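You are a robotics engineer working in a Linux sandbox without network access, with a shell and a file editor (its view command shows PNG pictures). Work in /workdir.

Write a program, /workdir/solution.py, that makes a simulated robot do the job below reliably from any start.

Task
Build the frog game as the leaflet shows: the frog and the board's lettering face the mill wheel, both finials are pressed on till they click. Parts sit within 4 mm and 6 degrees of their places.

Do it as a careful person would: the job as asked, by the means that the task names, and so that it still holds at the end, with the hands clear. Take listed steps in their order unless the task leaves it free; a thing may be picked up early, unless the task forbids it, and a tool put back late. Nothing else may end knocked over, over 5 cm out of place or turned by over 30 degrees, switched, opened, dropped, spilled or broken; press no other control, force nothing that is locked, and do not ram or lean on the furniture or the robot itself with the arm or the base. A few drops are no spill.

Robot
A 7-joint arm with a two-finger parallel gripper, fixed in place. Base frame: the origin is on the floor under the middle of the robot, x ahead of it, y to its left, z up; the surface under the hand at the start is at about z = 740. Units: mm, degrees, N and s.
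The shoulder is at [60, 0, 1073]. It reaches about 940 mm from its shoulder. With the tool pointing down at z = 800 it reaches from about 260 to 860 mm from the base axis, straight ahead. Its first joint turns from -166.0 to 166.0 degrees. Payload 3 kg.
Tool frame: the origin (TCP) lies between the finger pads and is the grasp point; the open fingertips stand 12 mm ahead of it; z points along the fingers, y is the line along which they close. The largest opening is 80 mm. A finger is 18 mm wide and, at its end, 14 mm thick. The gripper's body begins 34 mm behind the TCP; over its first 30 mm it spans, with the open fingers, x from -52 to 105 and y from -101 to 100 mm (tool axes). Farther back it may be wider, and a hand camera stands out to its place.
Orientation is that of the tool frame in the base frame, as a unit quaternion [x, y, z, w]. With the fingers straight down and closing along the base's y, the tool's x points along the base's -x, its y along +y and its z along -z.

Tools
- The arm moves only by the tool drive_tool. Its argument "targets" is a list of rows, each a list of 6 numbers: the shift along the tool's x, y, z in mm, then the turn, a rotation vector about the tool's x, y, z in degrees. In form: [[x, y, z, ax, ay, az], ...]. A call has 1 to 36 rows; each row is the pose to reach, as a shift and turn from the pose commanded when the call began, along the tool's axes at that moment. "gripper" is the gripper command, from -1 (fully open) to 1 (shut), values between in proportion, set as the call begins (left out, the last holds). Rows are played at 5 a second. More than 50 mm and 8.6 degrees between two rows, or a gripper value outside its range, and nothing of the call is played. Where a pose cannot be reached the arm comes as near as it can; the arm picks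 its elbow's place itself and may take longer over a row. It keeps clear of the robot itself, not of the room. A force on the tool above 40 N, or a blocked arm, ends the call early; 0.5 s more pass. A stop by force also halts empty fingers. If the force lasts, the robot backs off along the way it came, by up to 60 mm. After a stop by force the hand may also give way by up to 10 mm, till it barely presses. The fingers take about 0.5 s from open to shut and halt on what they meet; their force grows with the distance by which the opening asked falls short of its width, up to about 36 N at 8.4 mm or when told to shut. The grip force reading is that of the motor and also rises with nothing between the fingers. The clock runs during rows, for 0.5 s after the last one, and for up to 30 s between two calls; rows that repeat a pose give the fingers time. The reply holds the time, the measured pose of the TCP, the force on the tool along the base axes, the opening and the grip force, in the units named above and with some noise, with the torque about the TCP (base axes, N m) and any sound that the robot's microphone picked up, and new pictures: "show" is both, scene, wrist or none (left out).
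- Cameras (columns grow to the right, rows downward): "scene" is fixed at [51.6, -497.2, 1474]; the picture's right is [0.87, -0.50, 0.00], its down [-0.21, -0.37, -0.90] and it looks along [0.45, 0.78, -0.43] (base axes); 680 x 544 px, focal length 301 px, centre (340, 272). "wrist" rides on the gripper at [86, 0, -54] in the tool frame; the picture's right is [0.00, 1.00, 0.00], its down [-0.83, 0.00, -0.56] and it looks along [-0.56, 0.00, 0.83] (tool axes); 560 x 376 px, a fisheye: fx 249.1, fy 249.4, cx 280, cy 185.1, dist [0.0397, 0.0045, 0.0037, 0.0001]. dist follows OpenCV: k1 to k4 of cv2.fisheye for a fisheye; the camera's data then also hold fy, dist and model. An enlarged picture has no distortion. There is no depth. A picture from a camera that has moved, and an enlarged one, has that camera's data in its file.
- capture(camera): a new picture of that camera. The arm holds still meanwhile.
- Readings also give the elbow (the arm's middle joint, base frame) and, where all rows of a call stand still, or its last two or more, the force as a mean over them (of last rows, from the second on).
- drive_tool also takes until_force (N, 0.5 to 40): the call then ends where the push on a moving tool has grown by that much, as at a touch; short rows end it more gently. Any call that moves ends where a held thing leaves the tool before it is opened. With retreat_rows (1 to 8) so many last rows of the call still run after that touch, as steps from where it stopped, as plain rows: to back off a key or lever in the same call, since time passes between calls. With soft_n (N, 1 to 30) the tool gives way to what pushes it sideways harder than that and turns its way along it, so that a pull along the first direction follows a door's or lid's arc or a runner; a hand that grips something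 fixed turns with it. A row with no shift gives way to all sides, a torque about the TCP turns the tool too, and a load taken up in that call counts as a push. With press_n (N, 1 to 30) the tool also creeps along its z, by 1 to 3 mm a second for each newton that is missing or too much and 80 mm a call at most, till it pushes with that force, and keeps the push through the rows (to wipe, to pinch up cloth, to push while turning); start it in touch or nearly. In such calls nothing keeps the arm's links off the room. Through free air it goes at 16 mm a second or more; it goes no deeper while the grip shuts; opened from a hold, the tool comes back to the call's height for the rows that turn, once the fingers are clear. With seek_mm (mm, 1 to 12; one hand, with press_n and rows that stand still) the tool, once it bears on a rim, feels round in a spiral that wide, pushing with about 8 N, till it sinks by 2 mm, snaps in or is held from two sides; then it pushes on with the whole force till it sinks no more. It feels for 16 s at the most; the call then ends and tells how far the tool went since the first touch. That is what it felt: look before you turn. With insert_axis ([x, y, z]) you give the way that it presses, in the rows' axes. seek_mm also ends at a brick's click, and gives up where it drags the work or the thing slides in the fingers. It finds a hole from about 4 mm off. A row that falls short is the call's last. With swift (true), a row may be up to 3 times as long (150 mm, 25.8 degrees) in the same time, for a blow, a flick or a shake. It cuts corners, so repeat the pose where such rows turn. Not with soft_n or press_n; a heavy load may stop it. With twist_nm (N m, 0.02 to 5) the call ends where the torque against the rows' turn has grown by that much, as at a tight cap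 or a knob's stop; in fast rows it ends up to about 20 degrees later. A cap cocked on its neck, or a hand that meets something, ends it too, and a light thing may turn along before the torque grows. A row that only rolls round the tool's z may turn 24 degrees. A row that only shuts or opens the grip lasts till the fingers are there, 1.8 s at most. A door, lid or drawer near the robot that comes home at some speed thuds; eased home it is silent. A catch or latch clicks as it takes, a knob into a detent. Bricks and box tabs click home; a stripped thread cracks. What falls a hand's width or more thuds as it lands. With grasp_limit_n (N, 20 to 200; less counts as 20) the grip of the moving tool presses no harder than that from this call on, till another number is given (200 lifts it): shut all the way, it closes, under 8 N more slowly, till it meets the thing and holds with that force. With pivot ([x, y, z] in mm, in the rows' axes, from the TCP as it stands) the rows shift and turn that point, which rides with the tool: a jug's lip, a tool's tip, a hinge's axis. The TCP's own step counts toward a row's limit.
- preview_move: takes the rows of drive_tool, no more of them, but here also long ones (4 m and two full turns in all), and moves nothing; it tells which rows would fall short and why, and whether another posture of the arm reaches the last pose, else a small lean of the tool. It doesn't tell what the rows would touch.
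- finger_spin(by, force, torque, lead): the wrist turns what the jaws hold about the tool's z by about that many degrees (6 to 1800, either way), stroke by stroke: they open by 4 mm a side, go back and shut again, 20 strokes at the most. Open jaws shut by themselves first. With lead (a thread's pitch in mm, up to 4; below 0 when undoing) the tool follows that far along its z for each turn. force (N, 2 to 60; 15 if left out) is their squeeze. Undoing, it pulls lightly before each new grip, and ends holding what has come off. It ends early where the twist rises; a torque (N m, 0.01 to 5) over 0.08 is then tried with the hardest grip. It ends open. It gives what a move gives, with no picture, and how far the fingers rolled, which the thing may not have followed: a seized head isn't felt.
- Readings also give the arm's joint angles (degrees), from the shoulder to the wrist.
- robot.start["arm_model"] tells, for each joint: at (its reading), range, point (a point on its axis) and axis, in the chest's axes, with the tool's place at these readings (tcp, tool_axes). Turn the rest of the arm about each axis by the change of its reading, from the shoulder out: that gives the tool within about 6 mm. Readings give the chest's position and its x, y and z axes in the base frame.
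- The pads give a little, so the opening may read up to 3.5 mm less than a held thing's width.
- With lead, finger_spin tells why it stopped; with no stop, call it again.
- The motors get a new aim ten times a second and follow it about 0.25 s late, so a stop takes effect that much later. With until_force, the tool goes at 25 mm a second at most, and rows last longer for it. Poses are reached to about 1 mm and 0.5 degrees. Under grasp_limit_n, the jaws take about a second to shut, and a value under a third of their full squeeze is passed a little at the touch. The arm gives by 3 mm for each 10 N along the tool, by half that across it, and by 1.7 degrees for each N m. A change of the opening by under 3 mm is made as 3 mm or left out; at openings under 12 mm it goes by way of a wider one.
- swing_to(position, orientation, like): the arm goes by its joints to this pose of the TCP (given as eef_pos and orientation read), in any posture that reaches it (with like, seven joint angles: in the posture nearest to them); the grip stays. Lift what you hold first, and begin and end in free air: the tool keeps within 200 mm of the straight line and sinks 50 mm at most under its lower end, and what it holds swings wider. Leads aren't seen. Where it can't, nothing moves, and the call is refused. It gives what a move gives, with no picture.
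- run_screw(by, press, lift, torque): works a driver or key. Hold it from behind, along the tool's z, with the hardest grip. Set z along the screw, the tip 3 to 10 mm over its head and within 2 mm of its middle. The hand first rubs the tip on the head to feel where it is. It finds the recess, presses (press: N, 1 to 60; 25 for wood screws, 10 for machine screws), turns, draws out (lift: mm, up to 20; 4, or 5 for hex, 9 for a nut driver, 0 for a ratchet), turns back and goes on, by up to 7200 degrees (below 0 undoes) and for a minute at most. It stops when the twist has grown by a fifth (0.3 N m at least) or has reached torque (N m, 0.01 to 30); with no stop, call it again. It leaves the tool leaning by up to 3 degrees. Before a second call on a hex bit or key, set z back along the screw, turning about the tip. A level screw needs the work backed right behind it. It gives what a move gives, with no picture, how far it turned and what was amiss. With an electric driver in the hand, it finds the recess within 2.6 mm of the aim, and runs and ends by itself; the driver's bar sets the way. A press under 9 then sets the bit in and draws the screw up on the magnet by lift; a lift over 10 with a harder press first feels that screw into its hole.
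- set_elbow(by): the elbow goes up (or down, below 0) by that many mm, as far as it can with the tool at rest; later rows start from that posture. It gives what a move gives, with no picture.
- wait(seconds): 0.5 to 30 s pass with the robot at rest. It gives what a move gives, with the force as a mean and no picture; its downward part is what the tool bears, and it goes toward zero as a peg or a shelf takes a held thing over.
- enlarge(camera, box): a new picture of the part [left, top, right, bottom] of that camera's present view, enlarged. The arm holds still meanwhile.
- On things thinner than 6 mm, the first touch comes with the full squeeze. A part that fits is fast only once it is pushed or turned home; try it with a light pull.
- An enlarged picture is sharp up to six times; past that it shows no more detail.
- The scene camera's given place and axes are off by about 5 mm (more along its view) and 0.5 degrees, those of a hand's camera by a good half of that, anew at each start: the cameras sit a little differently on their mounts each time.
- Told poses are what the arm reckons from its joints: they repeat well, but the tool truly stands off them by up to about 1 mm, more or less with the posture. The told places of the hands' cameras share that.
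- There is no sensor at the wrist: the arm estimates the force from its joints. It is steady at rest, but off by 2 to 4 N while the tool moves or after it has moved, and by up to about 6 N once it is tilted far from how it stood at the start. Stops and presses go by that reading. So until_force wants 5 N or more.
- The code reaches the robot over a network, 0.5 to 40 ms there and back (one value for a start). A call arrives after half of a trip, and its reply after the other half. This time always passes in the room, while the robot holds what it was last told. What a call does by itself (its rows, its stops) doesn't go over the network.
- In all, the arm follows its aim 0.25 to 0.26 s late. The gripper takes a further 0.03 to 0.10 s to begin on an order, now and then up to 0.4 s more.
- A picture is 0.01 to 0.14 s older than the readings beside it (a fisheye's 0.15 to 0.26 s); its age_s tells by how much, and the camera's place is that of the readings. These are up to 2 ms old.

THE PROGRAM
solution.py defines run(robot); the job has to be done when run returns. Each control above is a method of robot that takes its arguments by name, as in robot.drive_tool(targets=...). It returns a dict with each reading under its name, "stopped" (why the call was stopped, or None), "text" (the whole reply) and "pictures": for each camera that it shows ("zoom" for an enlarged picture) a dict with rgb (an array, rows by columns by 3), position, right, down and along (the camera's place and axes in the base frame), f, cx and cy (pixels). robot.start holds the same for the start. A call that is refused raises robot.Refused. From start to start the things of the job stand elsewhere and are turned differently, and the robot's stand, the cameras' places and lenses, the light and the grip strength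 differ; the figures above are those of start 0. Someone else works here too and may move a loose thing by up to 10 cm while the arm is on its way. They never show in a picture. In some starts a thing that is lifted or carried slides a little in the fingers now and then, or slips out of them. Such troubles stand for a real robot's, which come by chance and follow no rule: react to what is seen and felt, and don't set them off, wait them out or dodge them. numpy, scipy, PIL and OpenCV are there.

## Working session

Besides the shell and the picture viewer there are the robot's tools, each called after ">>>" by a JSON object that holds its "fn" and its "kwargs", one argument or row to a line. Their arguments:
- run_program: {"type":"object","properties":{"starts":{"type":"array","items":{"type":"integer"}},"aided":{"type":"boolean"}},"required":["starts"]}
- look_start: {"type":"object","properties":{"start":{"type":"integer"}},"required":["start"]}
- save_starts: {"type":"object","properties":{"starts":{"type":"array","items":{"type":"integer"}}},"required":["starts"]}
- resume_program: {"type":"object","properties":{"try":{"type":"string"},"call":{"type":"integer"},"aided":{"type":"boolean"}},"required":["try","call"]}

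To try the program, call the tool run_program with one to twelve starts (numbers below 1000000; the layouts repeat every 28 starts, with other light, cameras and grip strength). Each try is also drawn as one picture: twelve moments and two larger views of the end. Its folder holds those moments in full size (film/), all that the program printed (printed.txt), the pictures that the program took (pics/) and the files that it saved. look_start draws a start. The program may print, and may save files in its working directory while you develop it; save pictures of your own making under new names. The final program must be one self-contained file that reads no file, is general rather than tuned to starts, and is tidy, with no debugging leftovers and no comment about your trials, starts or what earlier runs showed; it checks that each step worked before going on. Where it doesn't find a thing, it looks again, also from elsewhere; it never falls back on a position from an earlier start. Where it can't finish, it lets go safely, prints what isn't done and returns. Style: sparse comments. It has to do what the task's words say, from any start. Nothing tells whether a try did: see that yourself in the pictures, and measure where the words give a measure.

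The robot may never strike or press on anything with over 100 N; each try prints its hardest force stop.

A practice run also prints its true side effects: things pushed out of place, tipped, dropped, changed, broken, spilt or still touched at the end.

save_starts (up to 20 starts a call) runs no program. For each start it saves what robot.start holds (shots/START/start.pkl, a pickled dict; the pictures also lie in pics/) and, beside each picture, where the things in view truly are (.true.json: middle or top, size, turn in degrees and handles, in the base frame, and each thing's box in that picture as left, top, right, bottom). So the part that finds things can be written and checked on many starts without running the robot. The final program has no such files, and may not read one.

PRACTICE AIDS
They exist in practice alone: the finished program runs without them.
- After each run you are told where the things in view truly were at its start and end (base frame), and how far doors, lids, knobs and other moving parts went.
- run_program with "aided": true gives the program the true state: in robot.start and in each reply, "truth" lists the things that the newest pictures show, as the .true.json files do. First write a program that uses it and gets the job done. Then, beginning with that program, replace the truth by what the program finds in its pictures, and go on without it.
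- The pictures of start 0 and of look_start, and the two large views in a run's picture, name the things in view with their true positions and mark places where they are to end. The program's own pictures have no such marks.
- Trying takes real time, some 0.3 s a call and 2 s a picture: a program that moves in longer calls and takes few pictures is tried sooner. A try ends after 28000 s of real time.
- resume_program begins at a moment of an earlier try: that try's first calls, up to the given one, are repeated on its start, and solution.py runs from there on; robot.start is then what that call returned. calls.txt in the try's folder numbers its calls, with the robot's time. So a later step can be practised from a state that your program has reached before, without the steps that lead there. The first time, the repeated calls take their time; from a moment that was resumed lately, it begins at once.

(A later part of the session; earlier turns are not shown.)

```bash
cd /workdir && cp -r src /tmp/src_v5 && cat mk.sh && wc -l src/* && cat src/a_geometry.py src/b_parts.py
```

```text
#!/bin/bash
cd /workdir; cat src/[a-z]_*.py > solution.py
[ "$1" = final ] || cat dev/trace.py $@ >> solution.py
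python3 -c "
import time;t=time.time()
exec(open('/workdir/solution.py').read());print('ok',round(time.time()-t,1))"
   252 src/a_geometry.py
   239 src/b_parts.py
   384 src/c_vision.py
    71 src/d_kinematics.py
    98 src/e_arm.py
   331 src/f_scene.py
   640 src/g_build.py
  2015 total
"""Builds the frog game. Lengths are in mm, angles in degrees, poses are 4x4 matrices."""
import itertools
import time
from contextlib import suppress
from dataclasses import dataclass, replace
from functools import lru_cache

import cv2
import numpy as np
from numpy.linalg import inv, norm
from scipy.ndimage import gaussian_filter, maximum_filter
from scipy.spatial import ConvexHull, KDTree
from scipy.spatial.transform import Rotation

# ---------------------------------------------------------------- geometry

EX, EY, EZ = np.eye(3)
SAME = np.eye(4)


def shift(x=0.0, y=0.0, z=0.0):
    T = np.eye(4)
    T[:3, 3] = x, y, z
    return T


def twist(v):
    T = shift(*v[:3])
    T[:3, :3] = cv2.Rodrigues(np.radians(np.array(v[3:], float)))[0]
    return T


def untwist(T):
    return np.r_[T[:3, 3], Rotation.from_matrix(T[:3, :3]).as_rotvec(degrees=True)]


def rx(a):
    return twist([0, 0, 0, a, 0, 0])


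def ry(a):
    return twist([0, 0, 0, 0, a, 0])


def rz(a):
    return twist([0, 0, 0, 0, 0, a])


def frame(origin, axes):
    T = shift(*origin)
    T[:3, :3] = axes
    return T


def apply(T, points):
    return np.asarray(points, float) @ T[:3, :3].T + T[:3, 3]


def unit(v):
    return v / np.maximum(norm(v, axis=-1, keepdims=True), 1e-9)


def heading(v):
    return np.degrees(np.arctan2(v[1], v[0]))


def angle(a, b):
    return np.degrees(np.arccos(np.clip(unit(a) @ unit(b), -1, 1)))


def apart(A, B):
    v = untwist(inv(A) @ B)
    return norm(v[:3]), norm(v[3:])


def onto(a, b):
    """The least turn that takes one direction to the other."""
    return twist([0, 0, 0, *(angle(a, b) * unit(np.cross(a, b)))])


def raised(T, height):
    return shift(z=height) @ T


def circle(radius, n=24):
    a = np.arange(n) * 2 * np.pi / n
    return radius * np.c_[np.cos(a), np.sin(a), np.zeros(n)]


def along(a, b, spacing):
    n = max(1, int(round(norm(b - a) / spacing)))
    return a + np.outer((np.arange(n) + 0.5) / n, b - a)


def lattice(low, high, step):
    return np.stack(np.meshgrid(*(np.arange(a, b, step) for a, b in zip(low, high)), indexing="ij"), axis=-1)


class Solid:
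    """A convex piece. One without a colour only hides and blocks other things."""

    def __init__(self, points, colour=None):
        hull = ConvexHull(np.asarray(points, float))
        self.colour = colour
        self.corners = hull.points[hull.vertices]
        self.planes = hull.equations[np.unique(hull.equations.round(4), axis=0, return_index=True)[1]]
        self.edges = []
        normals = hull.equations[:, :3]
        for i, neighbours in enumerate(hull.neighbors):
            for k, j in enumerate(neighbours):
                if j > i and normals[i] @ normals[j] < 0.99999:
                    a, b = hull.points[np.delete(hull.simplices[i], k)]
                    self.edges.append((a, b, normals[i], normals[j], normals[i] + normals[j], colour))


def box(xs, ys, zs, colour=None):
    return Solid(list(itertools.product(xs, ys, zs)), colour)


def lathe(profile, colour=None, T=SAME, n=20):
    return Solid(apply(T, np.vstack([circle(r, n) + z * EZ for r, z in profile])), colour)


def prism(outline, axis, limits, colour=None):
    return Solid([np.insert(np.array(p, float), axis, v) for p in outline for v in limits], colour)


def ellipsoid(centre, radii, colour=None, pitch=0.0):
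    a = np.radians(np.arange(0, 181, 30))
    T = shift(*centre) @ rx(pitch) @ np.diag([*radii, 1.0])
    return lathe(list(zip(np.sin(a), np.cos(a))), colour, T, 14)


def rim(loop, normal, colour):
    """Edges of a hole or a printed mark in a face of the given colour."""
    loop = np.asarray(loop, float)
    middle = loop.mean(0)
    return [(a, b, normal, normal, middle - (a + b) / 2, colour) for a, b in zip(loop, np.roll(loop, 1, 0))]


class Model:
    """A rigid thing made of convex pieces, with sample points along its edges."""

    def __init__(self, solids, rims=(), spacing=3.0):
        self.solids = solids
        self.corners = np.vstack([s.corners for s in solids])
        self.low, self.high = self.corners.min(0), self.corners.max(0)
        self.middle = (self.low + self.high) / 2
        self.radius = norm(self.corners - self.middle, axis=1).max()
        self.hull = self.corners[ConvexHull(self.corners).vertices]
        edges = [e for s in solids for e in s.edges]
        wire = np.vstack([self.hull, self.corners, *(along(a, b, 4) for a, b, *_ in edges)])
        self.wire = wire[np.unique(np.floor(wire / 4), axis=0, return_index=True)[1]]
        rows = [(p, unit(b - a), n1, n2, unit(out), colour)
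                for a, b, n1, n2, out, colour in edges + list(rims) if colour for p in along(a, b, spacing)]
        if rows:
            self.points, self.tangents, self.left, self.right, self.outward, self.colours = map(np.array, zip(*rows))
            bend = np.sum(self.left * self.right, axis=1)
            self.flat, self.sharp = bend > 0.99999, bend < 0.75

    def entry(self, eye, points):
        """How far along each segment from the eye to a point the thing begins; 1 where it isn't met."""
        rays = points - eye
        t = np.clip(rays @ (self.middle - eye) / np.sum(rays * rays, axis=1), 0, 1)
        near = np.flatnonzero(norm(eye + t[:, None] * rays - self.middle, axis=1) < self.radius)
        first = np.ones(len(points))
        for solid in self.solids if len(near) else []:
            rate = rays[near] @ solid.planes[:, :3].T + 1e-12
            t = -(solid.planes[:, :3] @ eye + solid.planes[:, 3]) / rate
            enter = np.where(rate < 0, t, 0).max(1)
            met = enter < np.minimum(np.where(rate > 0, t, 1).min(1), first[near])
            first[near[met]] = enter[met]
        return first

    def filling(self, step):
        """Points on a lattice inside the thing."""
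        points = lattice(self.low + 0.4, self.high, step).reshape(-1, 3)
        inside = [(points @ s.planes[:, :3].T + s.planes[:, 3]).max(1) < 0 for s in self.solids]
        return points[np.any(inside, axis=0)]

    def headroom(self, points, up, margin):
        """How far each point has to go up to be over the thing by the margin; below zero where it may sink."""
        rise = np.full(len(points), -np.inf)
        near = np.flatnonzero(norm(np.cross(points - self.middle, up), axis=1) < self.radius + margin)
        for solid in self.solids if len(near) else []:
            rate = solid.planes[:, :3] @ up + 1e-9
            t = (margin - points[near] @ solid.planes[:, :3].T - solid.planes[:, 3]) / rate
            leave = np.where(rate > 0, t, np.inf).min(1)
            rise[near] = np.where(np.where(rate < 0, t, -np.inf).max(1) < leave, np.maximum(rise[near], leave), rise[near])
        return rise

    def clearance(self, points, limit):
        """A lower bound on the distance of the points from the thing, up to the limit."""
        points = points[np.all((points > self.low - limit) & (points < self.high + limit), axis=1)]
        for solid in self.solids if len(points) else []:
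            limit = min(limit, (points @ solid.planes[:, :3].T + solid.planes[:, 3]).max(1).min())
        return limit


def joined(placed):
    return Model([Solid(apply(T, s.corners), s.colour) for model, T in placed for s in model.solids])


def distance(first, A, second, B, limit):
    """A lower bound on the distance between two placed models, up to the limit."""
    T = inv(A) @ B
    if norm(apply(T, second.middle) - first.middle) > first.radius + second.radius + limit:
        return limit
    return min(first.clearance(apply(T, second.wire), limit), second.clearance(apply(inv(T), first.wire), limit))


def bottom(model, T):
    return apply(T, model.hull)[:, 2].min()


def top(model, T):
    return apply(T, model.hull)[:, 2].max()


def resting(model, turn):
    """The pose in which the model, turned like that, lies on the plane z = 0 over the origin."""
    x, y, _ = apply(turn, model.middle)
    return shift(-x, -y, -bottom(model, turn)) @ turn


def nearest_axis(v):
    return np.sign(v) * (np.arange(3) == abs(v).argmax())


def levelled(model, T, floor):
    """The nearest pose in which the model lies square on a floor at that height."""
    turn = onto(T[:3, :3] @ nearest_axis(T[2, :3]), EZ) @ T
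    return shift(*apply(T, model.middle)[:2], floor) @ resting(model, turn)


def paced(poses, step):
    """Evenly spaced rows along a chain of poses."""
    rows, due = [], 0.0
    for A, B in zip(poses, poses[1:]):
        v = untwist(inv(A) @ B)
        length = max(norm(v[:3]) / step, norm(v[3:]) / 8, 1e-9)
        rows += [A @ twist(v * s / length) for s in np.arange(due, length)]
        due = (due - length) % 1
    return rows[1:] + [poses[-1]]


def line(start, end, step):
    v = untwist(inv(start) @ end)
    n = int(max(norm(v[:3]) / step, norm(v[3:]) / 8)) + 1
    return [start @ twist(v * (k + 1) / n) for k in range(n)]


# ---------------------------------------------------------------- the things

BENCH_Z = 740.0
DECK = 70.0
SIDES = (-1, 1)
FAINT, SEEN, SURE = 0.22, 0.3, 0.42  # how well a model's outline matches a picture


def table_model():
    solids = [box((-150, 150), (-110, 110), (50, DECK), "green"), box((-149, 149), (-109, 109), (0, 50))]
    rims = rim(circle(21) + [0, -54, DECK], EZ, "green")
    for s in SIDES:
        solids += [
            box((s * 124, s * 127.7), (-92, 70), (DECK, DECK + 8.7), "wood"),
            box((s * 136.8, s * 140.5), (-92, 70), (DECK, DECK + 8.7), "wood"),
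            box((s * 124, s * 140.5), (-92, -86.2), (DECK, DECK + 8.7), "wood"),
            box((s * 24.7, s * 28.65), (3.3, 75.1), (DECK, DECK + 5.7), "wood"),
            box((-28.65, 28.65), (39.2 + s * 31.75, 39.2 + s * 35.9), (DECK, DECK + 5.7), "wood"),
            box((s * 25, s * 30), (-64, -44), (DECK, DECK + 19), "grey"),
            box((s * 33.7, s * 35.7), (-64, -44), (DECK, DECK + 29.7), "grey"),
        ]
        rims += rim(circle(16) + [s * 80, -54, DECK], EZ, "green") + rim(circle(21) + [s * 80, 40, DECK], EZ, "green")
        rims += rim(apply(shift(s * 132.1, 92.1, DECK) @ rz(45), circle(10.25, 4)), EZ, "green")
        for t in SIDES:
            prong = [(-54 + t * y, DECK + z) for y, z in ((3.4, 0), (10, 0), (10, 32), (7, 32), (3.4, 26))]
            solids.append(prism(prong, 0, (s * 25, s * 30), "grey"))
            rims += rim(circle(4.5, 16) + [s * 80 + t * 26, -54, DECK], EZ, "green")
    return Model(solids, rims, 4)


def frog_model():
    plate = [(s * (24 - inset), t * (31 - inset), z) for s in SIDES for t in SIDES
             for inset, z in ((2, 0), (0, 2), (0, 12))]
    solids = [
        Solid(plate, "grey"),
        ellipsoid((0, 8, 27.4), (20, 20, 17.7), "lime"),
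        ellipsoid((0, -4, 38), (17, 16, 17), "lime"),
        ellipsoid((0, -14.5, 47.5), (18, 17.5, 5.1), "lime", 7),
        ellipsoid((0, -9.1, 63.4), (18, 17.7, 5.4), "lime", -37),
        ellipsoid((0, -8.8, 53), (13.2, 14.7, 5), "red"),
    ]
    for s in SIDES:
        leg = np.vstack([circle(4.5, 10) + [s * 15.1, -24.6, 12], circle(4.5, 10) + [s * 17.1, -12, 32]])
        solids += [ellipsoid((s * 10.1, -0.8, 67.8), (5.6, 5.6, 5.6), "lime"),
                   ellipsoid((s * 14, 15, 19.7), (10, 10.3, 10.4), "lime"), Solid(leg, "lime")]
    return Model(solids, spacing=2.5)


def wheel_model():
    paddle = box((-19, 19), (-18.9, 18.9), (-1.4, 1.4)).corners
    return Model([*(Solid(apply(rx(s * 45), paddle), "yellow") for s in SIDES),
                  lathe([(2.9, -32.3), (2.9, 32.3)], "grey", ry(90))], spacing=2)


def hoop_model():
    rings = [apply(shift(z=36) @ ry(-a) @ shift(26.7), circle(3.9, 14)) for a in range(0, 181, 30)]
    legs = [lathe([(2.5, 0), (3.9, 1.5), (3.9, 36)], "brass", shift(s * 26), 14) for s in SIDES]
    return Model(legs + [Solid(np.vstack(pair), "brass") for pair in zip(rings, rings[1:])], spacing=2)


def post_model():
    tenon = [(s * w, t * w, z) for s in SIDES for t in SIDES for w, z in ((5, 0), (7, 2), (7, 19))]
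    solids = [Solid(tenon, "wood"), box((-6, 6), (-6, 6), (19, 114), "wood"),
              lathe([(4, 114), (4, 123), (3, 125)], "wood", n=16)]
    for s, t in itertools.product(SIDES, SIDES):
        solids.append(Solid([(s * x, t * y, z) for inner, z in ((4.4, 19), (4.4, 110), (5.8, 114))
                             for x in (inner, 11) for y in (inner, 11)], "wood"))
    return Model(solids, spacing=2)


def back_board_model():
    half = [(121, 0), (125.2, 5), (125.2, 90.5), (40, 114.5), (0, 118)]
    stripe = [(-95, -4, 40), (95, -4, 40), (95, -4, 48), (-95, -4, 48)]
    return Model([prism([(s * x, z) for s in SIDES for x, z in half], 1, (-4, 4), "green")], rim(stripe, -EY, "green"), 2)


def side_board_model():
    outline = [(82.5, 0), (85.5, 3), (85.5, 92), (55, 92), (-70, 44), (-85.5, 30), (-85.5, 3), (-82.5, 0)]
    return Model([prism(outline, 0, (-4, 4), "red")], spacing=2)


def finial_model():
    ball = [(9, 12), (12, 16), (13.35, 19.3), (13.35, 24.2), (11.7, 30), (4.9, 35), (1, 35.7)]
    return Model([lathe(profile, "red", n=32) for profile in ([(14, 0), (14, 5.1), (9, 7.1)], [(9, 7), (9, 12)], ball)],
                 rim(circle(4.9, 12), -EZ, "red"), 1.5)


def holder_model():
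    return Model([box((-90, 90), (-55, 55), (0, 21.6), "brown")], spacing=4)


def rack_model():
    blocks = [box((x + s * 5, x + s * 13), (y - 10, y + 10), (8, 26)) for x in (-52, 0, 52) for s in SIDES for y in (-55, 55)]
    return Model([box((-70, 70), (-80, 80), (0, 8), "brown"), *blocks], spacing=4)


def leaflet_model():
    sheet = prism([(-95.5, 4), (60, 266), (61, 265), (-94.5, 3)], 0, (-210.5, 210.5), "paper")
    return Model([sheet, prism([(-93, 0), (-93, 3), (61, 263), (96, 0)], 0, (-209.5, 209.5))], spacing=8)


@lru_cache(maxsize=None)
def gripper_model(gap):
    solids = [prism([(s * x, z) for s in SIDES for x, z in ((23, -35), (33, -85), (33, -100))], 1, (-101, 101))]
    for s in SIDES:
        for outline in (((0, 12), (14, 12), (14, -10), (0, -10)), ((8, -10), (15, -10), (28, -26), (28, -36), (12, -36))):
            solids.append(prism([(s * (gap / 2 + y), z) for y, z in outline], 0, (-9.2, 9.2)))
    return Model(solids)


@lru_cache(maxsize=None)
def hand_model(gap):
    camera = prism([(66, -60), (100, -39), (106, -44), (116, -66), (65, -115), (30, -115)], 1, (-17, 17))
    return Model([*gripper_model(gap).solids, camera, box((-53, -28), (-28, 28), (-48, -112)),
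                  box((-38, 38), (-94, 94), (-100, -155)), lathe([(47, -104), (50, -175), (56, -295)], n=12)])


ROD = Model([lathe([(1, 0), (1, 1)], n=10)])
DOWN = ry(180)
EIGHT_WAYS = tuple(rz(a) for a in range(0, 360, 45))


@dataclass
class Grip:
    pose: np.ndarray  # of the tool, in the part's frame
    width: float
    cost: float = 0.0
    lean: np.ndarray = None  # how closing the fingers tips the part in its slot
    opening: float = 0.0
    by_tips: bool = False

    def at(self, pose):
        return pose @ self.lean @ self.pose


def grips(width, points, azimuths, tilts, rolls=(0,), leans=(0,), back=0, cost=0.0, play=14):
    """All mixes of the choices, each angle either way; upright ones at the first point cost least."""
    found = []
    azimuths = sorted({(s * a + b) % 360 for s in SIDES for a in azimuths for b in (0, 180)})
    both = [sorted({s * v for v in values for s in SIDES}) for values in (tilts, rolls, leans)]
    for point, azimuth, tilt, roll, lean in itertools.product(points, azimuths, *both):
        pose = shift(*point) @ rz(azimuth) @ ry(tilt) @ rx(roll) @ shift(z=back) @ DOWN
        extra = norm(np.subtract(point, points[0])) / 100 + (abs(tilt) + abs(roll)) / 60 + abs(lean) / 2
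        opening = min(width + play + 3 * abs(lean) + abs(roll) / 5, 80)
        found.append(Grip(pose, width, cost + extra, rz(azimuth) @ rx(lean) @ rz(-azimuth), opening))
    return found


def lying(turn, found):
    """Grips that are given for a part which is turned like that."""
    return [replace(g, pose=inv(turn) @ g.pose) for g in found]


UP_TO_55 = (0, 12, 24, 35, 45, 55)
ACROSS = (55, 70, 90, 110, 125)
ASLANT = (35, 39, 45, 50, *ACROSS, 138)
ALL_ROUND = (0, 12, 24, *ASLANT)

FROG_GRIPS = (grips(39.5, [(0, 0, 45)], [90], ALL_ROUND)
              + grips(40.5, [(0, 0, 45)], [70, 90], ALL_ROUND, (0, 14), cost=1.5, play=18)
              + grips(62, [(0, 0, 17)], [0], ASLANT, (0, 12), cost=2, play=18))
WHEEL_GRIPS = (grips(28, [(0, 0, 16.5)], [0], UP_TO_55, (0, 11))
               + grips(28, [(-8, 0, 16.5), (8, 0, 16.5)], [0], range(0, 31, 6), (0, 7, 14), cost=1.5)
               + grips(64.5, [(0, 0, 0)], [90, 78], UP_TO_55, (0, 11), cost=2))
HOOP_GRIPS = (grips(7.5, [(0, 0, 62.5)], [0], (0, 10, 20, 30), (0, 14, 28), back=4)
              + grips(59.5, [(0, 0, 35)], [90], ASLANT, (0, 12), back=3, cost=3, play=12)
              + grips(7.5, [(-26, 0, 27), (26, 0, 27)], [90], ACROSS, back=3, cost=5)
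              + [g for a in range(15, 180, 30) for g in lying(ry(a) @ shift(z=-36), grips(
                  8.5, [(25, 0, 0)], [90], ACROSS, back=3, cost=6))])
POST_GRIPS = (grips(22, [(0, 0, 95), (0, 0, 75), (0, 0, 50)], [0, 90], ALL_ROUND)
              + grips(22, [(0, 0, 95), (0, 0, 75), (0, 0, 50)], [0, 90], ALL_ROUND, cost=2, play=6)
              + grips(22, [(0, 0, 95), (0, 0, 75)], [0, 90], (35, 45, 55), back=9, cost=2))
BACK_GRIPS = grips(8, [(0, 0, 99), (-50, 0, 94), (50, 0, 94), (-95, 0, 83), (95, 0, 83)], [0], range(0, 41, 8), leans=(0, 4))
BACK_GRIPS += grips(8, [(-105, 0, 76), (105, 0, 76)], [0], ASLANT[:5], cost=2)
BACK_RIM = grips(8, [(0, 0, 101), (0, 0, 16)] + [(s * x, 0, z) for x, z in ((55, 94), (109, 78), (109, 16), (55, 16)) for s in SIDES],
                 [0], range(0, 181, 15), cost=1)
SIDE_RIM = grips(8, [(0, 12, 60), (0, 68, 75), (0, -30, 44), (0, -68, 26), (0, -30, 16), (0, 20, 16), (0, 68, 16)],
                 [90], range(0, 181, 15), cost=1)
SIDE_GRIPS = (grips(8, [(0, 12, 58), (0, 50, 73), (0, -25, 45), (0, -60, 33)], [90], range(0, 57, 8), leans=(0, 4))
              + [g for y, height in ((-30, 62), (-55, 52), (-15, 68))
                 for g in lying(rx(-90), grips(height, [(0, height / 2, -y)], [0], ASLANT, (0, 14), back=3, cost=3, play=12))])
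FINIAL_GRIPS = (grips(26.5, [(0, 0, 22)], range(0, 91, 30), ALL_ROUND)
                + lying(ry(90), grips(26.5, [(22, 0, 0)], [0, 12], UP_TO_55, (0, 12), cost=2.5, play=18))
                + [g for back in (0, 5) for g in lying(ry(90), grips(
                    36, [(15, 0, 0)], range(30, 91, 15), UP_TO_55, (0, 12), back=back, cost=3.5 + back / 2, play=18))])


@dataclass
class Kind:
    name: str
    model: Model
    patch: tuple  # colour, width and height of what catches the eye, and how far off the middle that may be
    lies: tuple = (SAME,)  # the ways it can lie, the usual one first
    grips: list = ()
    alike: tuple = (SAME,)  # turns that leave it the same in its seat
    same: tuple = (SAME,)  # turns that can't be seen
    stands: tuple = ()  # the ways it can be put down on the bench
    falls: tuple = ()  # more ways it can lie after a fall
    rim: list = ()  # grips all round a board, for when it has fallen
    faintest: float = SEEN

    def usual(self, pose):
        """Of the poses that look the same, the one nearest to the usual way of lying."""
        return pose @ max(self.same, key=lambda turn: pose[2, :3] @ turn[:3, :3] @ self.lies[0][2, :3])

    def righting_grips(self, pose):
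        """Grips on a leaning board that tip it up about its lower edge as the fingers close."""
        normal = pose[:3, np.argmin(self.model.high - self.model.low)]
        normal, foot = normal * np.sign(normal[2]), shift(*min(apply(pose, self.model.hull), key=lambda p: p[2]))
        slant, found = 90 - angle(normal, EZ), []
        for lean in np.arange(0, min(slant + 1, 45), 11):
            tip = inv(pose) @ foot @ twist([0, 0, 0, *(lean * unit(np.cross(EZ, normal)))]) @ inv(foot) @ pose
            for grip in self.rim:
                aside = abs((inv(tip @ grip.pose) @ grip.pose)[1, 3])
                opening = 24 + 2 * aside + 0.7 * max(lean, slant - lean)
                found += [replace(grip, lean=tip, opening=min(opening, 80), cost=3 + lean / 11)] * int(opening < 100)
        return found


TABLE = Kind("game table", table_model(), ("green", 200, DECK, 50))
RACK = Kind("board rack", rack_model(), ("red", 90, 50, 80))
HOLDER = Kind("post holder", holder_model(), ("brass", 30, 65, 80))
LEAFLET = Kind("leaflet", leaflet_model(), ("paper", 250, 80, 200))
FROG = Kind("frog", frog_model(), ("lime", 45, 40, 24), (SAME,), FROG_GRIPS,
            stands=[T @ tip for T in EIGHT_WAYS for tip in (SAME, ry(18), ry(-18), rx(28), rx(-28))],
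            falls=(ry(99), ry(-99), rx(-119), rx(90)))
WHEEL = Kind("mill wheel", wheel_model(), ("yellow", 30, 18, 14), (SAME,), WHEEL_GRIPS,
             [rz(a) @ rx(b) for b in (0, -10, 10, -20, 20) for a in (0, 180)], [rx(a) for a in range(0, 360, 90)], EIGHT_WAYS[:4])
HOOP = Kind("hoop", hoop_model(), ("brass", 40, 4, 36), (rx(90),), HOOP_GRIPS, (SAME, rz(180)),
            stands=[*(T @ rx(90) for T in EIGHT_WAYS), *EIGHT_WAYS[:4]], faintest=FAINT)
POST = Kind("corner post", post_model(), ("wood", 40, 11, 60), (ry(90), SAME), POST_GRIPS, EIGHT_WAYS[::2],
            stands=[T @ ry(90) for T in EIGHT_WAYS])
BACK = Kind("back board", back_board_model(), ("green", 110, 8, 70), (rx(90), rx(-90)), BACK_GRIPS,
            stands=EIGHT_WAYS, rim=BACK_RIM)
SIDE = Kind("side board", side_board_model(), ("red", 70, 8, 50), (ry(90), ry(-90)), SIDE_GRIPS,
            stands=[T @ ry(a) for T in EIGHT_WAYS for a in (0, 90, -90)], rim=SIDE_RIM)
FINIAL = Kind("finial", finial_model(), ("red", 27, 14, 14), (ry(90), SAME), FINIAL_GRIPS, [rz(a) for a in range(0, 360, 15)],
              [rz(a) for a in range(360)], (SAME, *(T @ ry(90) for T in EIGHT_WAYS)))
```

```bash
cd /workdir && cat src/c_vision.py
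```

```text
# ---------------------------------------------------------------- seeing

# Each colour is a convex patch in the plane of log(red / green) and log(green / blue).
COLOURS = {name: ConvexHull(np.multiply(patch, (1, 0.6))).equations.tolist() for name, patch in {
    "green": [(-1.6, -0.1), (-0.05, -0.1), (-0.02, 0.7), (-1.6, 0.7)],
    "lime": [(-1.0, 0.6), (-0.04, 0.45), (-0.04, 3.0), (-1.0, 3.0)],
    "red": [(0.2, -0.4), (3.0, -0.4), (3.0, 0.7), (0.72, 0.7)],
    "yellow": [(-0.08, 0.3), (0.5, 0.95), (0.5, 4.0), (-0.08, 4.0)],
    "brass": [(-0.28, 0.6), (0.1, 0.55), (0.9, 1.15), (0.9, 4.0), (-0.28, 4.0)],
    "wood": [(0.05, 0.3), (0.5, 0.3), (0.75, 1.2), (0.1, 1.2)],
    "brown": [(0.18, 0.1), (0.9, 0.1), (0.9, 1.1), (0.18, 1.1)],
    "grey": [(-0.12, -0.3), (0.22, -0.3), (0.22, 0.6), (-0.12, 0.6)],
    "paper": [(-0.08, -0.08), (0.18, -0.08), (0.18, 0.32), (-0.08, 0.32)],
}.items()}
LEVEL, FREE = (8, 8, 0.5, 0.1, 0.1, 10), (8, 8, 8, 12, 12, 12)  # priors on a shift and turn


def likeness(rgb, colour):
    logs = np.log(rgb + np.float32(4))
    a, b = logs[..., 0] - logs[..., 1], 0.6 * (logs[..., 1] - logs[..., 2])
    outside = np.max([u * a + v * b + w for u, v, w in COLOURS[colour]], axis=0)
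    return np.clip(0.5 - outside / 0.16, 0, 1)


def bounding(inner, outer, colours):
    """How far rows of samples inside an edge have their colour, and how far it ends at the edge."""
    own, ends = np.zeros((2, *inner.shape[:2]), np.float32)
    for colour in set(colours):
        rows = colours == colour
        own[rows] = likeness(inner[rows], colour)
        if colour == "brown":
            ends[rows] = 1.2 * inner[rows, :, 1] < outer[rows, :, 1]
        else:
            ends[rows] = 1 - likeness(outer[rows], colour)
    return own, own * (0.35 + 0.65 * ends)


def camera_pose(picture):
    axes = np.array([picture["right"], picture["down"], picture["along"]]).T
    return frame(picture["position"], Rotation.from_matrix(axes).as_matrix())


def bent(lens, theta):
    return theta * np.polyval([*lens["dist"][::-1], 1], theta ** 2)


def to_pixels(lens, points):
    """Projects points given in the camera's frame."""
    xy, z = points[..., :2], points[..., 2:]
    if lens.get("model") == "fisheye":
        theta = np.minimum(np.arctan2(norm(xy, axis=-1, keepdims=True), z), 1.6)
        flat = unit(xy) * bent(lens, theta)
    else:
        flat = xy / np.maximum(z, 1.0)
    return flat * [lens["f"], lens.get("fy", lens["f"])] + [lens["cx"] - 0.5, lens["cy"] - 0.5]


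def sample(image, pixels):
    grid = pixels.astype(np.float32)
    return cv2.remap(image, grid[..., 0], grid[..., 1], cv2.INTER_LINEAR, borderMode=cv2.BORDER_REPLICATE)


class Camera:
    """Holds what is learnt about the error of a camera's mount."""

    def __init__(self):
        self.error, self.calibrated = SAME, False


class View:
    def __init__(self, picture, camera, screens=()):
        self.lens, self.camera, self.screens = picture, camera, list(screens)
        self.told = camera_pose(picture)
        self.size = np.array(picture["rgb"].shape[1::-1])
        self.rgb = cv2.GaussianBlur(picture["rgb"].astype(np.float32), (0, 0), 0.7)

    @property
    def pose(self):
        return self.told @ self.camera.error

    def project(self, points):
        return to_pixels(self.lens, apply(inv(self.pose), points))

    def shows(self, points, screens=(), border=4):
        pixels = self.project(points)
        seen = np.all((pixels > border) & (pixels < self.size - 1 - border), axis=1)
        for model, T in [*self.screens, *screens]:
            seen[seen] = model.entry(apply(inv(T), self.pose[:3, 3]), apply(inv(T), points[seen])) == 1
        return seen

    def surface(self, screens):
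        """For each pixel of a fisheye view, the point seen there on the placed models or the bench."""
        lens, eye, theta = self.lens, self.pose[:3, 3], np.linspace(0, 1.6, 200)
        pixels = np.dstack(np.meshgrid(*(np.arange(1, n, 2) for n in self.size)))
        flat = (pixels.reshape(-1, 2) - [lens["cx"], lens["cy"]]) / [lens["f"], lens["fy"]]
        theta = np.interp(norm(flat, axis=1, keepdims=True), bent(lens, theta), theta)
        rays = np.c_[unit(flat) * np.sin(theta), np.cos(theta)] @ self.pose[:3, :3].T
        rays *= (eye[2] - BENCH_Z) / np.maximum(-rays[:, 2:], 0.1)
        first = np.min([model.entry(apply(inv(T), eye), apply(inv(T), eye + rays))
                        for model, T in [*self.screens, *screens]], axis=0)
        return cv2.resize((eye + first[:, None] * rays).reshape(*pixels.shape[:2], 3), self.size)


def visible_edges(model, T, view, screens=()):
    """Indices of the edge samples in sight, and which of them bound a colour."""
    eye = apply(inv(T), view.pose[:3, 3])
    sight = unit(eye - model.points)
    left, right = np.sum(model.left * sight, axis=1), np.sum(model.right * sight, axis=1)
    front = np.minimum(left, right) > 0.12
    outline = (left * right < 0) | (front & model.flat)
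    index = np.flatnonzero((outline | front & model.sharp) & (abs(np.sum(model.tangents * sight, axis=1)) < 0.95))
    probes = model.points[index] + 0.15 * model.outward[index] + 0.6 * sight[index]
    index = index[view.shows(apply(T, probes), [(model, T), *screens])]
    return index, outline[index]


def edge_frames(model, T, view, index):
    """Pixels, tangents, outward normals and pixels per mm of edge samples."""
    points = model.points[index]
    pixels, ahead, outside = (view.project(apply(T, points + 0.1 * step))
                              for step in (0, model.tangents[index], model.outward[index]))
    tangents = unit(ahead - pixels)
    normals = tangents[:, ::-1] * [1, -1]
    normals *= np.where(np.sum(normals * (outside - pixels), axis=1) < 0, -1, 1)[:, None]
    return pixels, tangents, normals, view.lens["f"] / apply(inv(view.pose) @ T, points)[:, 2]


@dataclass
class Matches:
    view: View
    points: np.ndarray
    normals: np.ndarray
    pixels: np.ndarray
    weights: np.ndarray
    outline: np.ndarray
    coloured: np.ndarray
    scale: np.ndarray

    def misfit(self, camera_from_thing):
        pixels = to_pixels(self.view.lens, apply(camera_from_thing, self.points))
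        return np.sum((pixels - self.pixels) * self.normals, axis=1) / self.scale


def match_edges(model, T, view, screens, reach):
    """Looks for the picture's edge within reach of each visible edge sample."""
    index, outline = visible_edges(model, T, view, screens)
    if len(index) < 5:
        return None
    pixels, tangents, normals, scale = edge_frames(model, T, view, index)
    span = np.maximum(reach * scale, 1.5)[:, None]
    inset = int(np.clip(0.9 * np.median(scale), 3, 8))
    n = int(min(np.median(span), 60)) + inset + 2
    steps = np.arange(-n, n + 1.0)
    line = pixels[:, None] + steps[:, None] * normals[:, None]
    strip = sum(sample(view.rgb, line + k * tangents[:, None]) for k in (-1.5, 0, 1.5)) / 3
    slope = norm(np.gradient(strip, axis=1), axis=2)
    inner, bounded = bounding(np.roll(strip, inset, axis=1), np.roll(strip, -inset, axis=1), model.colours[index])
    contrast = slope / (slope + 2 + 0.03 * strip.mean(2))
    peaks = (slope >= np.roll(slope, 1, axis=1)) & (slope > np.roll(slope, -1, axis=1)) & (contrast > 0.25)
    merit = contrast * np.where(outline[:, None], 0.15 + 0.85 * bounded, 0.1 + 0.2 * inner)
    score = merit * peaks * np.exp(-(steps / span) ** 2) * (abs(steps) < np.minimum(n - inset + 1, 1.5 * span))
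    rows, best = np.arange(len(index)), score.argmax(1).clip(1, 2 * n - 1)
    before, at, after = (slope[rows, best + k] for k in (-1, 0, 1))
    offset = steps[best] + np.clip(0.5 * (after - before) / np.maximum(2 * at - before - after, 1e-6), -0.5, 0.5)
    weights = merit[rows, best] * (score[rows, best] > 0)
    return Matches(view, model.points[index], normals, pixels + offset[:, None] * normals, weights, outline,
                   inner[rows, best], scale)


def solve(misfit, x, sigma, weights, width, rounds=3):
    """Robust Gauss-Newton steps with a Gaussian prior about zero."""
    for _ in range(rounds):
        r = misfit(x)
        J = np.array([misfit(x + d) - r for d in 1e-3 * np.eye(len(x))]).T / 1e-3
        w = weights / (1 + (r / width) ** 2) ** 2 / (2 * width) ** 2
        H = J.T @ (J * w[:, None]) + np.diag(sigma ** -2.0)
        x = x - np.linalg.solve(H, J.T @ (w * r) + x / sigma ** 2)
    return x


@dataclass
class Fit:
    pose: np.ndarray
    quality: float = 0.0  # the share of the outline that was found, in the right colour
    count: int = 0
    merit: float = 0.0  # a finer score, for choosing between fits

    @property
    def evidence(self):
        return self.count * max(self.merit - 0.15, 0.01)


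def fit(model, guess, views, sigma, screens=(), pivot=None, reaches=(5, 3, 1.5, 0.8, 0.6)):
    """Moves the model onto the edges in the views. Sigma is the prior, in the pivot's frame."""
    pivot = shift(*apply(guess, model.middle)) if pivot is None else pivot
    local, x = inv(pivot) @ guess, np.zeros(6)
    for reach in reaches:
        found = [m for v in views if (m := match_edges(model, pivot @ twist(x) @ local, v, screens, reach))]
        if not found:
            return Fit(guess)
        cameras = [inv(m.view.pose) @ pivot for m in found]

        def misfit(x):
            return np.concatenate([m.misfit(C @ twist(x) @ local) for m, C in zip(found, cameras)])

        weights, outline, coloured, scale = (np.concatenate([getattr(m, name) for m in found])
                                             for name in ("weights", "outline", "coloured", "scale"))
        x = solve(misfit, x, np.array(sigma, float), weights, np.maximum(0.5 * reach, 0.7 / scale))
    off = abs(misfit(x)) / np.maximum(0.6, 1.2 / scale)
    good, merit, count = (off < 1) & (weights > 0) & (coloured > 0.3), np.sqrt(weights) / (1 + 4 * off ** 2), outline.sum()
    return Fit(pivot @ twist(x) @ local, good[outline].sum() / (count + 3), count, merit[outline].sum() / (count + 3))


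def calibrate(camera, model, T, views, screens=()):
    """Finds the error of the camera's mount from views of one thing from several sides."""
    sigma = np.r_[3, 3, 3, 0.4, 0.4, 0.4, 20, 20, 0.7, 0.05, 0.05, 5, [0.15, 0.15, 0.15, 0.02, 0.02, 0.02] * len(views)]
    x = np.r_[untwist(camera.error), np.zeros(len(sigma) - 6)]
    found = []
    for view in views:
        rough = rank(model, [raised(T, h) for h in (-6, 0, 6)], grid(25, 2), [view], screens, 2)[0][1]
        own = fit(model, rough, [view], (8, 8, 8, 1, 1, 2), screens)
        found.append(match_edges(model, own.pose, view, screens, 0.8))

    def misfit(x):
        return np.concatenate([m.misfit(inv(m.view.told @ twist(x[:6]) @ twist(wobble)) @ T @ twist(x[6:12]))
                               for m, wobble in zip(found, x[12:].reshape(-1, 6))])

    for width in (8, 2, 0.6, 0.3):
        weights = np.concatenate([m.weights for m in found]) * (width / 0.3) ** 2
        x = solve(misfit, x, sigma, weights, width, 2)
    camera.error = twist(x[:6])
    return T @ twist(x[6:12]), abs(x[12:] / sigma[12:]).max()


def align(view, model, T, screens, sigma, guess=None):
    """Corrects the view's camera so that it shows the model where that is known to be."""
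    found = fit(model, T if guess is None else guess, [view], sigma, screens, view.pose)
    if found.merit > SEEN and found.count > 60:
        view.camera.error = inv(view.told) @ T @ inv(found.pose) @ view.pose
    return found.merit > SEEN and found.count > 60


def grid(radius, step):
    ticks = np.arange(-(radius // step), radius // step + 1) * step
    return np.array([(x, y, 0.0) for x in ticks for y in ticks if np.hypot(x, y) <= radius])


def rank(model, poses, offsets, views, screens, step):
    """Slides each pose over the offsets to where its outline best bounds its colours; best first."""
    ranked = []
    for T in poses:
        total, count = np.zeros(len(offsets)), 12
        for view in views:
            index, outline = visible_edges(model, T, view, screens)
            index = index[outline][::1 + outline.sum() // 130]
            if len(index) < 5:
                continue
            _, _, normals, scale = edge_frames(model, T, view, index)
            pixels = view.project(apply(T, model.points[index])[:, None] + offsets)
            across = (normals * np.maximum(1.5, 0.6 * step * scale)[:, None])[:, None]
            inner, outer = sample(view.rgb, pixels - across), sample(view.rgb, pixels + across)
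            change = norm(inner - outer, axis=2)
            merit = change / (change + 8 + 0.15 * inner.mean(2)) * (0.1 + bounding(inner, outer, model.colours[index])[1])
            total, count = total + merit.sum(0), count + len(index)
        ranked.append((total.max() / count, shift(*offsets[total.argmax()]) @ T))
    return sorted(ranked, key=lambda item: -item[0])


def blobs(view, colour, height, size, centre, radius, count, screens=()):
    """Places on a level plane where the view shows a patch of the colour about that wide."""
    step = max(3.0, size / 16)
    ticks = np.arange(-radius, radius, step)
    points = np.dstack([*np.meshgrid(centre[0] + ticks, centre[1] + ticks), np.full((len(ticks),) * 2, height)])
    pixels = view.project(points)
    own = likeness(sample(view.rgb, pixels), colour) * np.all((pixels > 0) & (pixels < view.size), axis=2)
    own[own > 0] *= view.shows(points[own > 0] + 0.3 * (points[own > 0] - view.pose[:3, 3]), screens)
    n = int(size / step)
    response = cv2.blur(own, (n, n)) - cv2.blur(own, (3 * n, 3 * n))
    places = []
    while len(places) < count and response.max() > 0.06:
        places.append(points.reshape(-1, 3)[response.argmax()])
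        response[norm(points - places[-1], axis=2) < size] = 0
    return places


def triangulate(model, T, views, sigma, screens):
    """Fits the model in all views, starting from a fit in the first that may be off in depth."""
    ray = unit(apply(T, model.middle) - views[0].pose[:3, 3])
    depths = np.outer([0] if sigma is LEVEL else range(-70, 40, 2), ray)
    return fit(model, rank(model, [T], depths, views, screens, 3)[0][1], views, sigma, screens, reaches=(8, 5, 3, 2, 1, 0.6))


def search(model, rests, radius, views, screens, sigma=LEVEL):
    """The best fit of the model within the radius of one of the poses, turned any way about the vertical."""
    step = np.clip(model.radius / 18, 2.5, 10)
    yaws = np.linspace(0, 360, 4 * int(np.clip(0.7 * model.radius / step, 4, 12)), endpoint=False)
    middles = [apply(T, model.middle) for T in rests]
    poses = [shift(*p) @ rz(a) @ shift(*-p) @ T for T, p in zip(rests, middles) for a in yaws]
    ranked = rank(model, poses, grid(radius, step), views[:1], screens, step)[:6 if sigma is LEVEL else 14]
    fits = [fit(model, T, views[:1], sigma, screens, reaches=(2 * step, 1.5 * step, step, 2, 1, 0.6)) for _, T in ranked]
    if views[1:]:
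        fits = [triangulate(model, f.pose, views, sigma, screens) for f in fits]
    return max(fits, key=lambda f: f.evidence)


class Change:
    """Where a view shows something new in the model's colours, against an earlier one from the same place."""

    def __init__(self, model, view, screens, earlier, screens_then):
        surface, near = view.surface(screens), np.ones((3, 3), np.uint8)
        old, new = np.log(sample(earlier.rgb, earlier.project(surface)) + 10), np.log(view.rgb + 10)
        old += np.median(new - old, axis=(0, 1))
        old, new = (np.dstack([0.5 * logs.mean(2), np.diff(logs, axis=2)]) for logs in (old, new))
        excess = np.maximum(new - cv2.dilate(old, near), cv2.erode(old, near) - new) + abs(new - old)
        coloured = np.max([likeness(view.rgb, colour) for colour in set(model.colours)], axis=0)
        self.view, self.depth = view, np.float32(norm(surface - view.pose[:3, 3], axis=2))
        self.fresh = np.float32(np.clip(excess.max(2) / 0.15 - 0.5, 0, 1) * (0.3 + 0.7 * coloured))
        moved = cv2.dilate(np.uint8(norm(surface - view.surface(screens_then), axis=2) > 4), near)
        self.fresh[moved > 0] = 0.45 * coloured[moved > 0]

    def votes(self, points):
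        """For and against something new being at the points of a lattice."""
        pixels = self.view.project(points).reshape(len(points), -1, 2)
        seen = sample(self.depth, pixels).ravel() > norm(points - self.view.pose[:3, 3], axis=-1).ravel()
        seen &= np.all((pixels > 0) & (pixels < self.view.size - 1), axis=2).ravel()
        return ((sample(self.fresh, pixels).ravel() - 0.45) * seen).reshape(points.shape[:-1])


def novelties(model, changes, centre, radius, count):
    """The likeliest places of something new of the model's size."""
    points = lattice([*centre[:2] - radius, BENCH_Z + 4], [*centre[:2] + radius, BENCH_Z + 220], 7)
    votes = sum(change.votes(points) for change in changes)
    mass = gaussian_filter(np.maximum(votes - 0.5, 0) ** 2, model.radius / 21, mode="constant")
    for _ in range(count):
        peak = points.reshape(-1, 3)[mass.argmax()]
        mass[norm(points - peak, axis=-1) < model.radius + 15] = 0
        yield peak


def fillings(model, changes, centre, count):
    """Distinct poses near the centre in which the model best fills what is new, best first."""
    step, reach = np.clip(model.radius / 20, 2, 5), 8 + 0.4 * model.radius
    extent = model.radius + reach + 3 * step
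    votes = np.float32(sum(change.votes(lattice(centre - extent, centre + extent, step)) for change in changes))
    strides, votes = np.array(votes.strides) // 4, gaussian_filter(votes, 0.6).ravel()
    body = np.random.default_rng(0).permutation(model.filling(2))[:120] - model.middle
    offsets = lattice([-(reach // step)] * 3, [reach // step + 1] * 3, 1).reshape(-1, 3)
    offsets = offsets[(norm(offsets, axis=1) <= reach / step) & (offsets.sum(1) % 2 == 0)]
    found = []
    for turn in Rotation.random(int(40 * model.radius), 0).as_matrix():
        cells = np.rint((body @ turn.T + extent) / step) @ strides
        scores = votes[np.int32(offsets @ strides)[:, None] + np.int32(cells)].mean(1)
        T = frame(centre, turn) @ shift(*-model.middle)
        scores[bottom(model, T) + step * offsets[:, 2] < BENCH_Z - 2 * step] = -9
        found.append((scores.max(), shift(*step * offsets[scores.argmax()]) @ T))
    poses = []
    for _, T in sorted(found, key=lambda item: -item[0]):
        if len(poses) < count and all(norm(T[:3, :3] - other[:3, :3]) > 0.35 for other in poses):
            poses.append(T)
    return poses


def best_of(model, poses, views, screens):
    """The best fit from these rough poses, tried again turned over, tipped and slid along."""
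    step = np.clip(model.radius / 20, 2, 4)

    def fits(poses, offsets, count):
        return [fit(model, T, views, FREE, screens, reaches=(2.5 * step, 1.5 * step, step, 2, 1, 0.6))
                for _, T in rank(model, poses, offsets, views, screens, step)[:count]]

    near = lattice([-step, -step, -3 * step], [step + 1, step + 1, 2 * step + 1], step).reshape(-1, 3)
    best = max(fits(poses, near, 8), key=lambda f: f.evidence)
    for _ in range(5):
        flipped, tipped = ([best.pose @ shift(*model.middle) @ turn(a) @ shift(*-model.middle)
                            for turn in (rx, ry, rz) for a in angles] for angles in ((0, 180), (-40, -20, -8, 8, 20, 40)))
        slides = lattice([-7] * 3, [8] * 3, 1).reshape(-1, 3) * (model.high - model.low) / 21
        slides = step * np.unique(np.rint(slides / step), axis=0) @ best.pose[:3, :3].T
        found = max(fits(flipped, slides, 6) + fits(tipped, near, 5), key=lambda f: f.evidence)
        if found.evidence < 1.02 * best.evidence:
            break
        best = found
    return best
```

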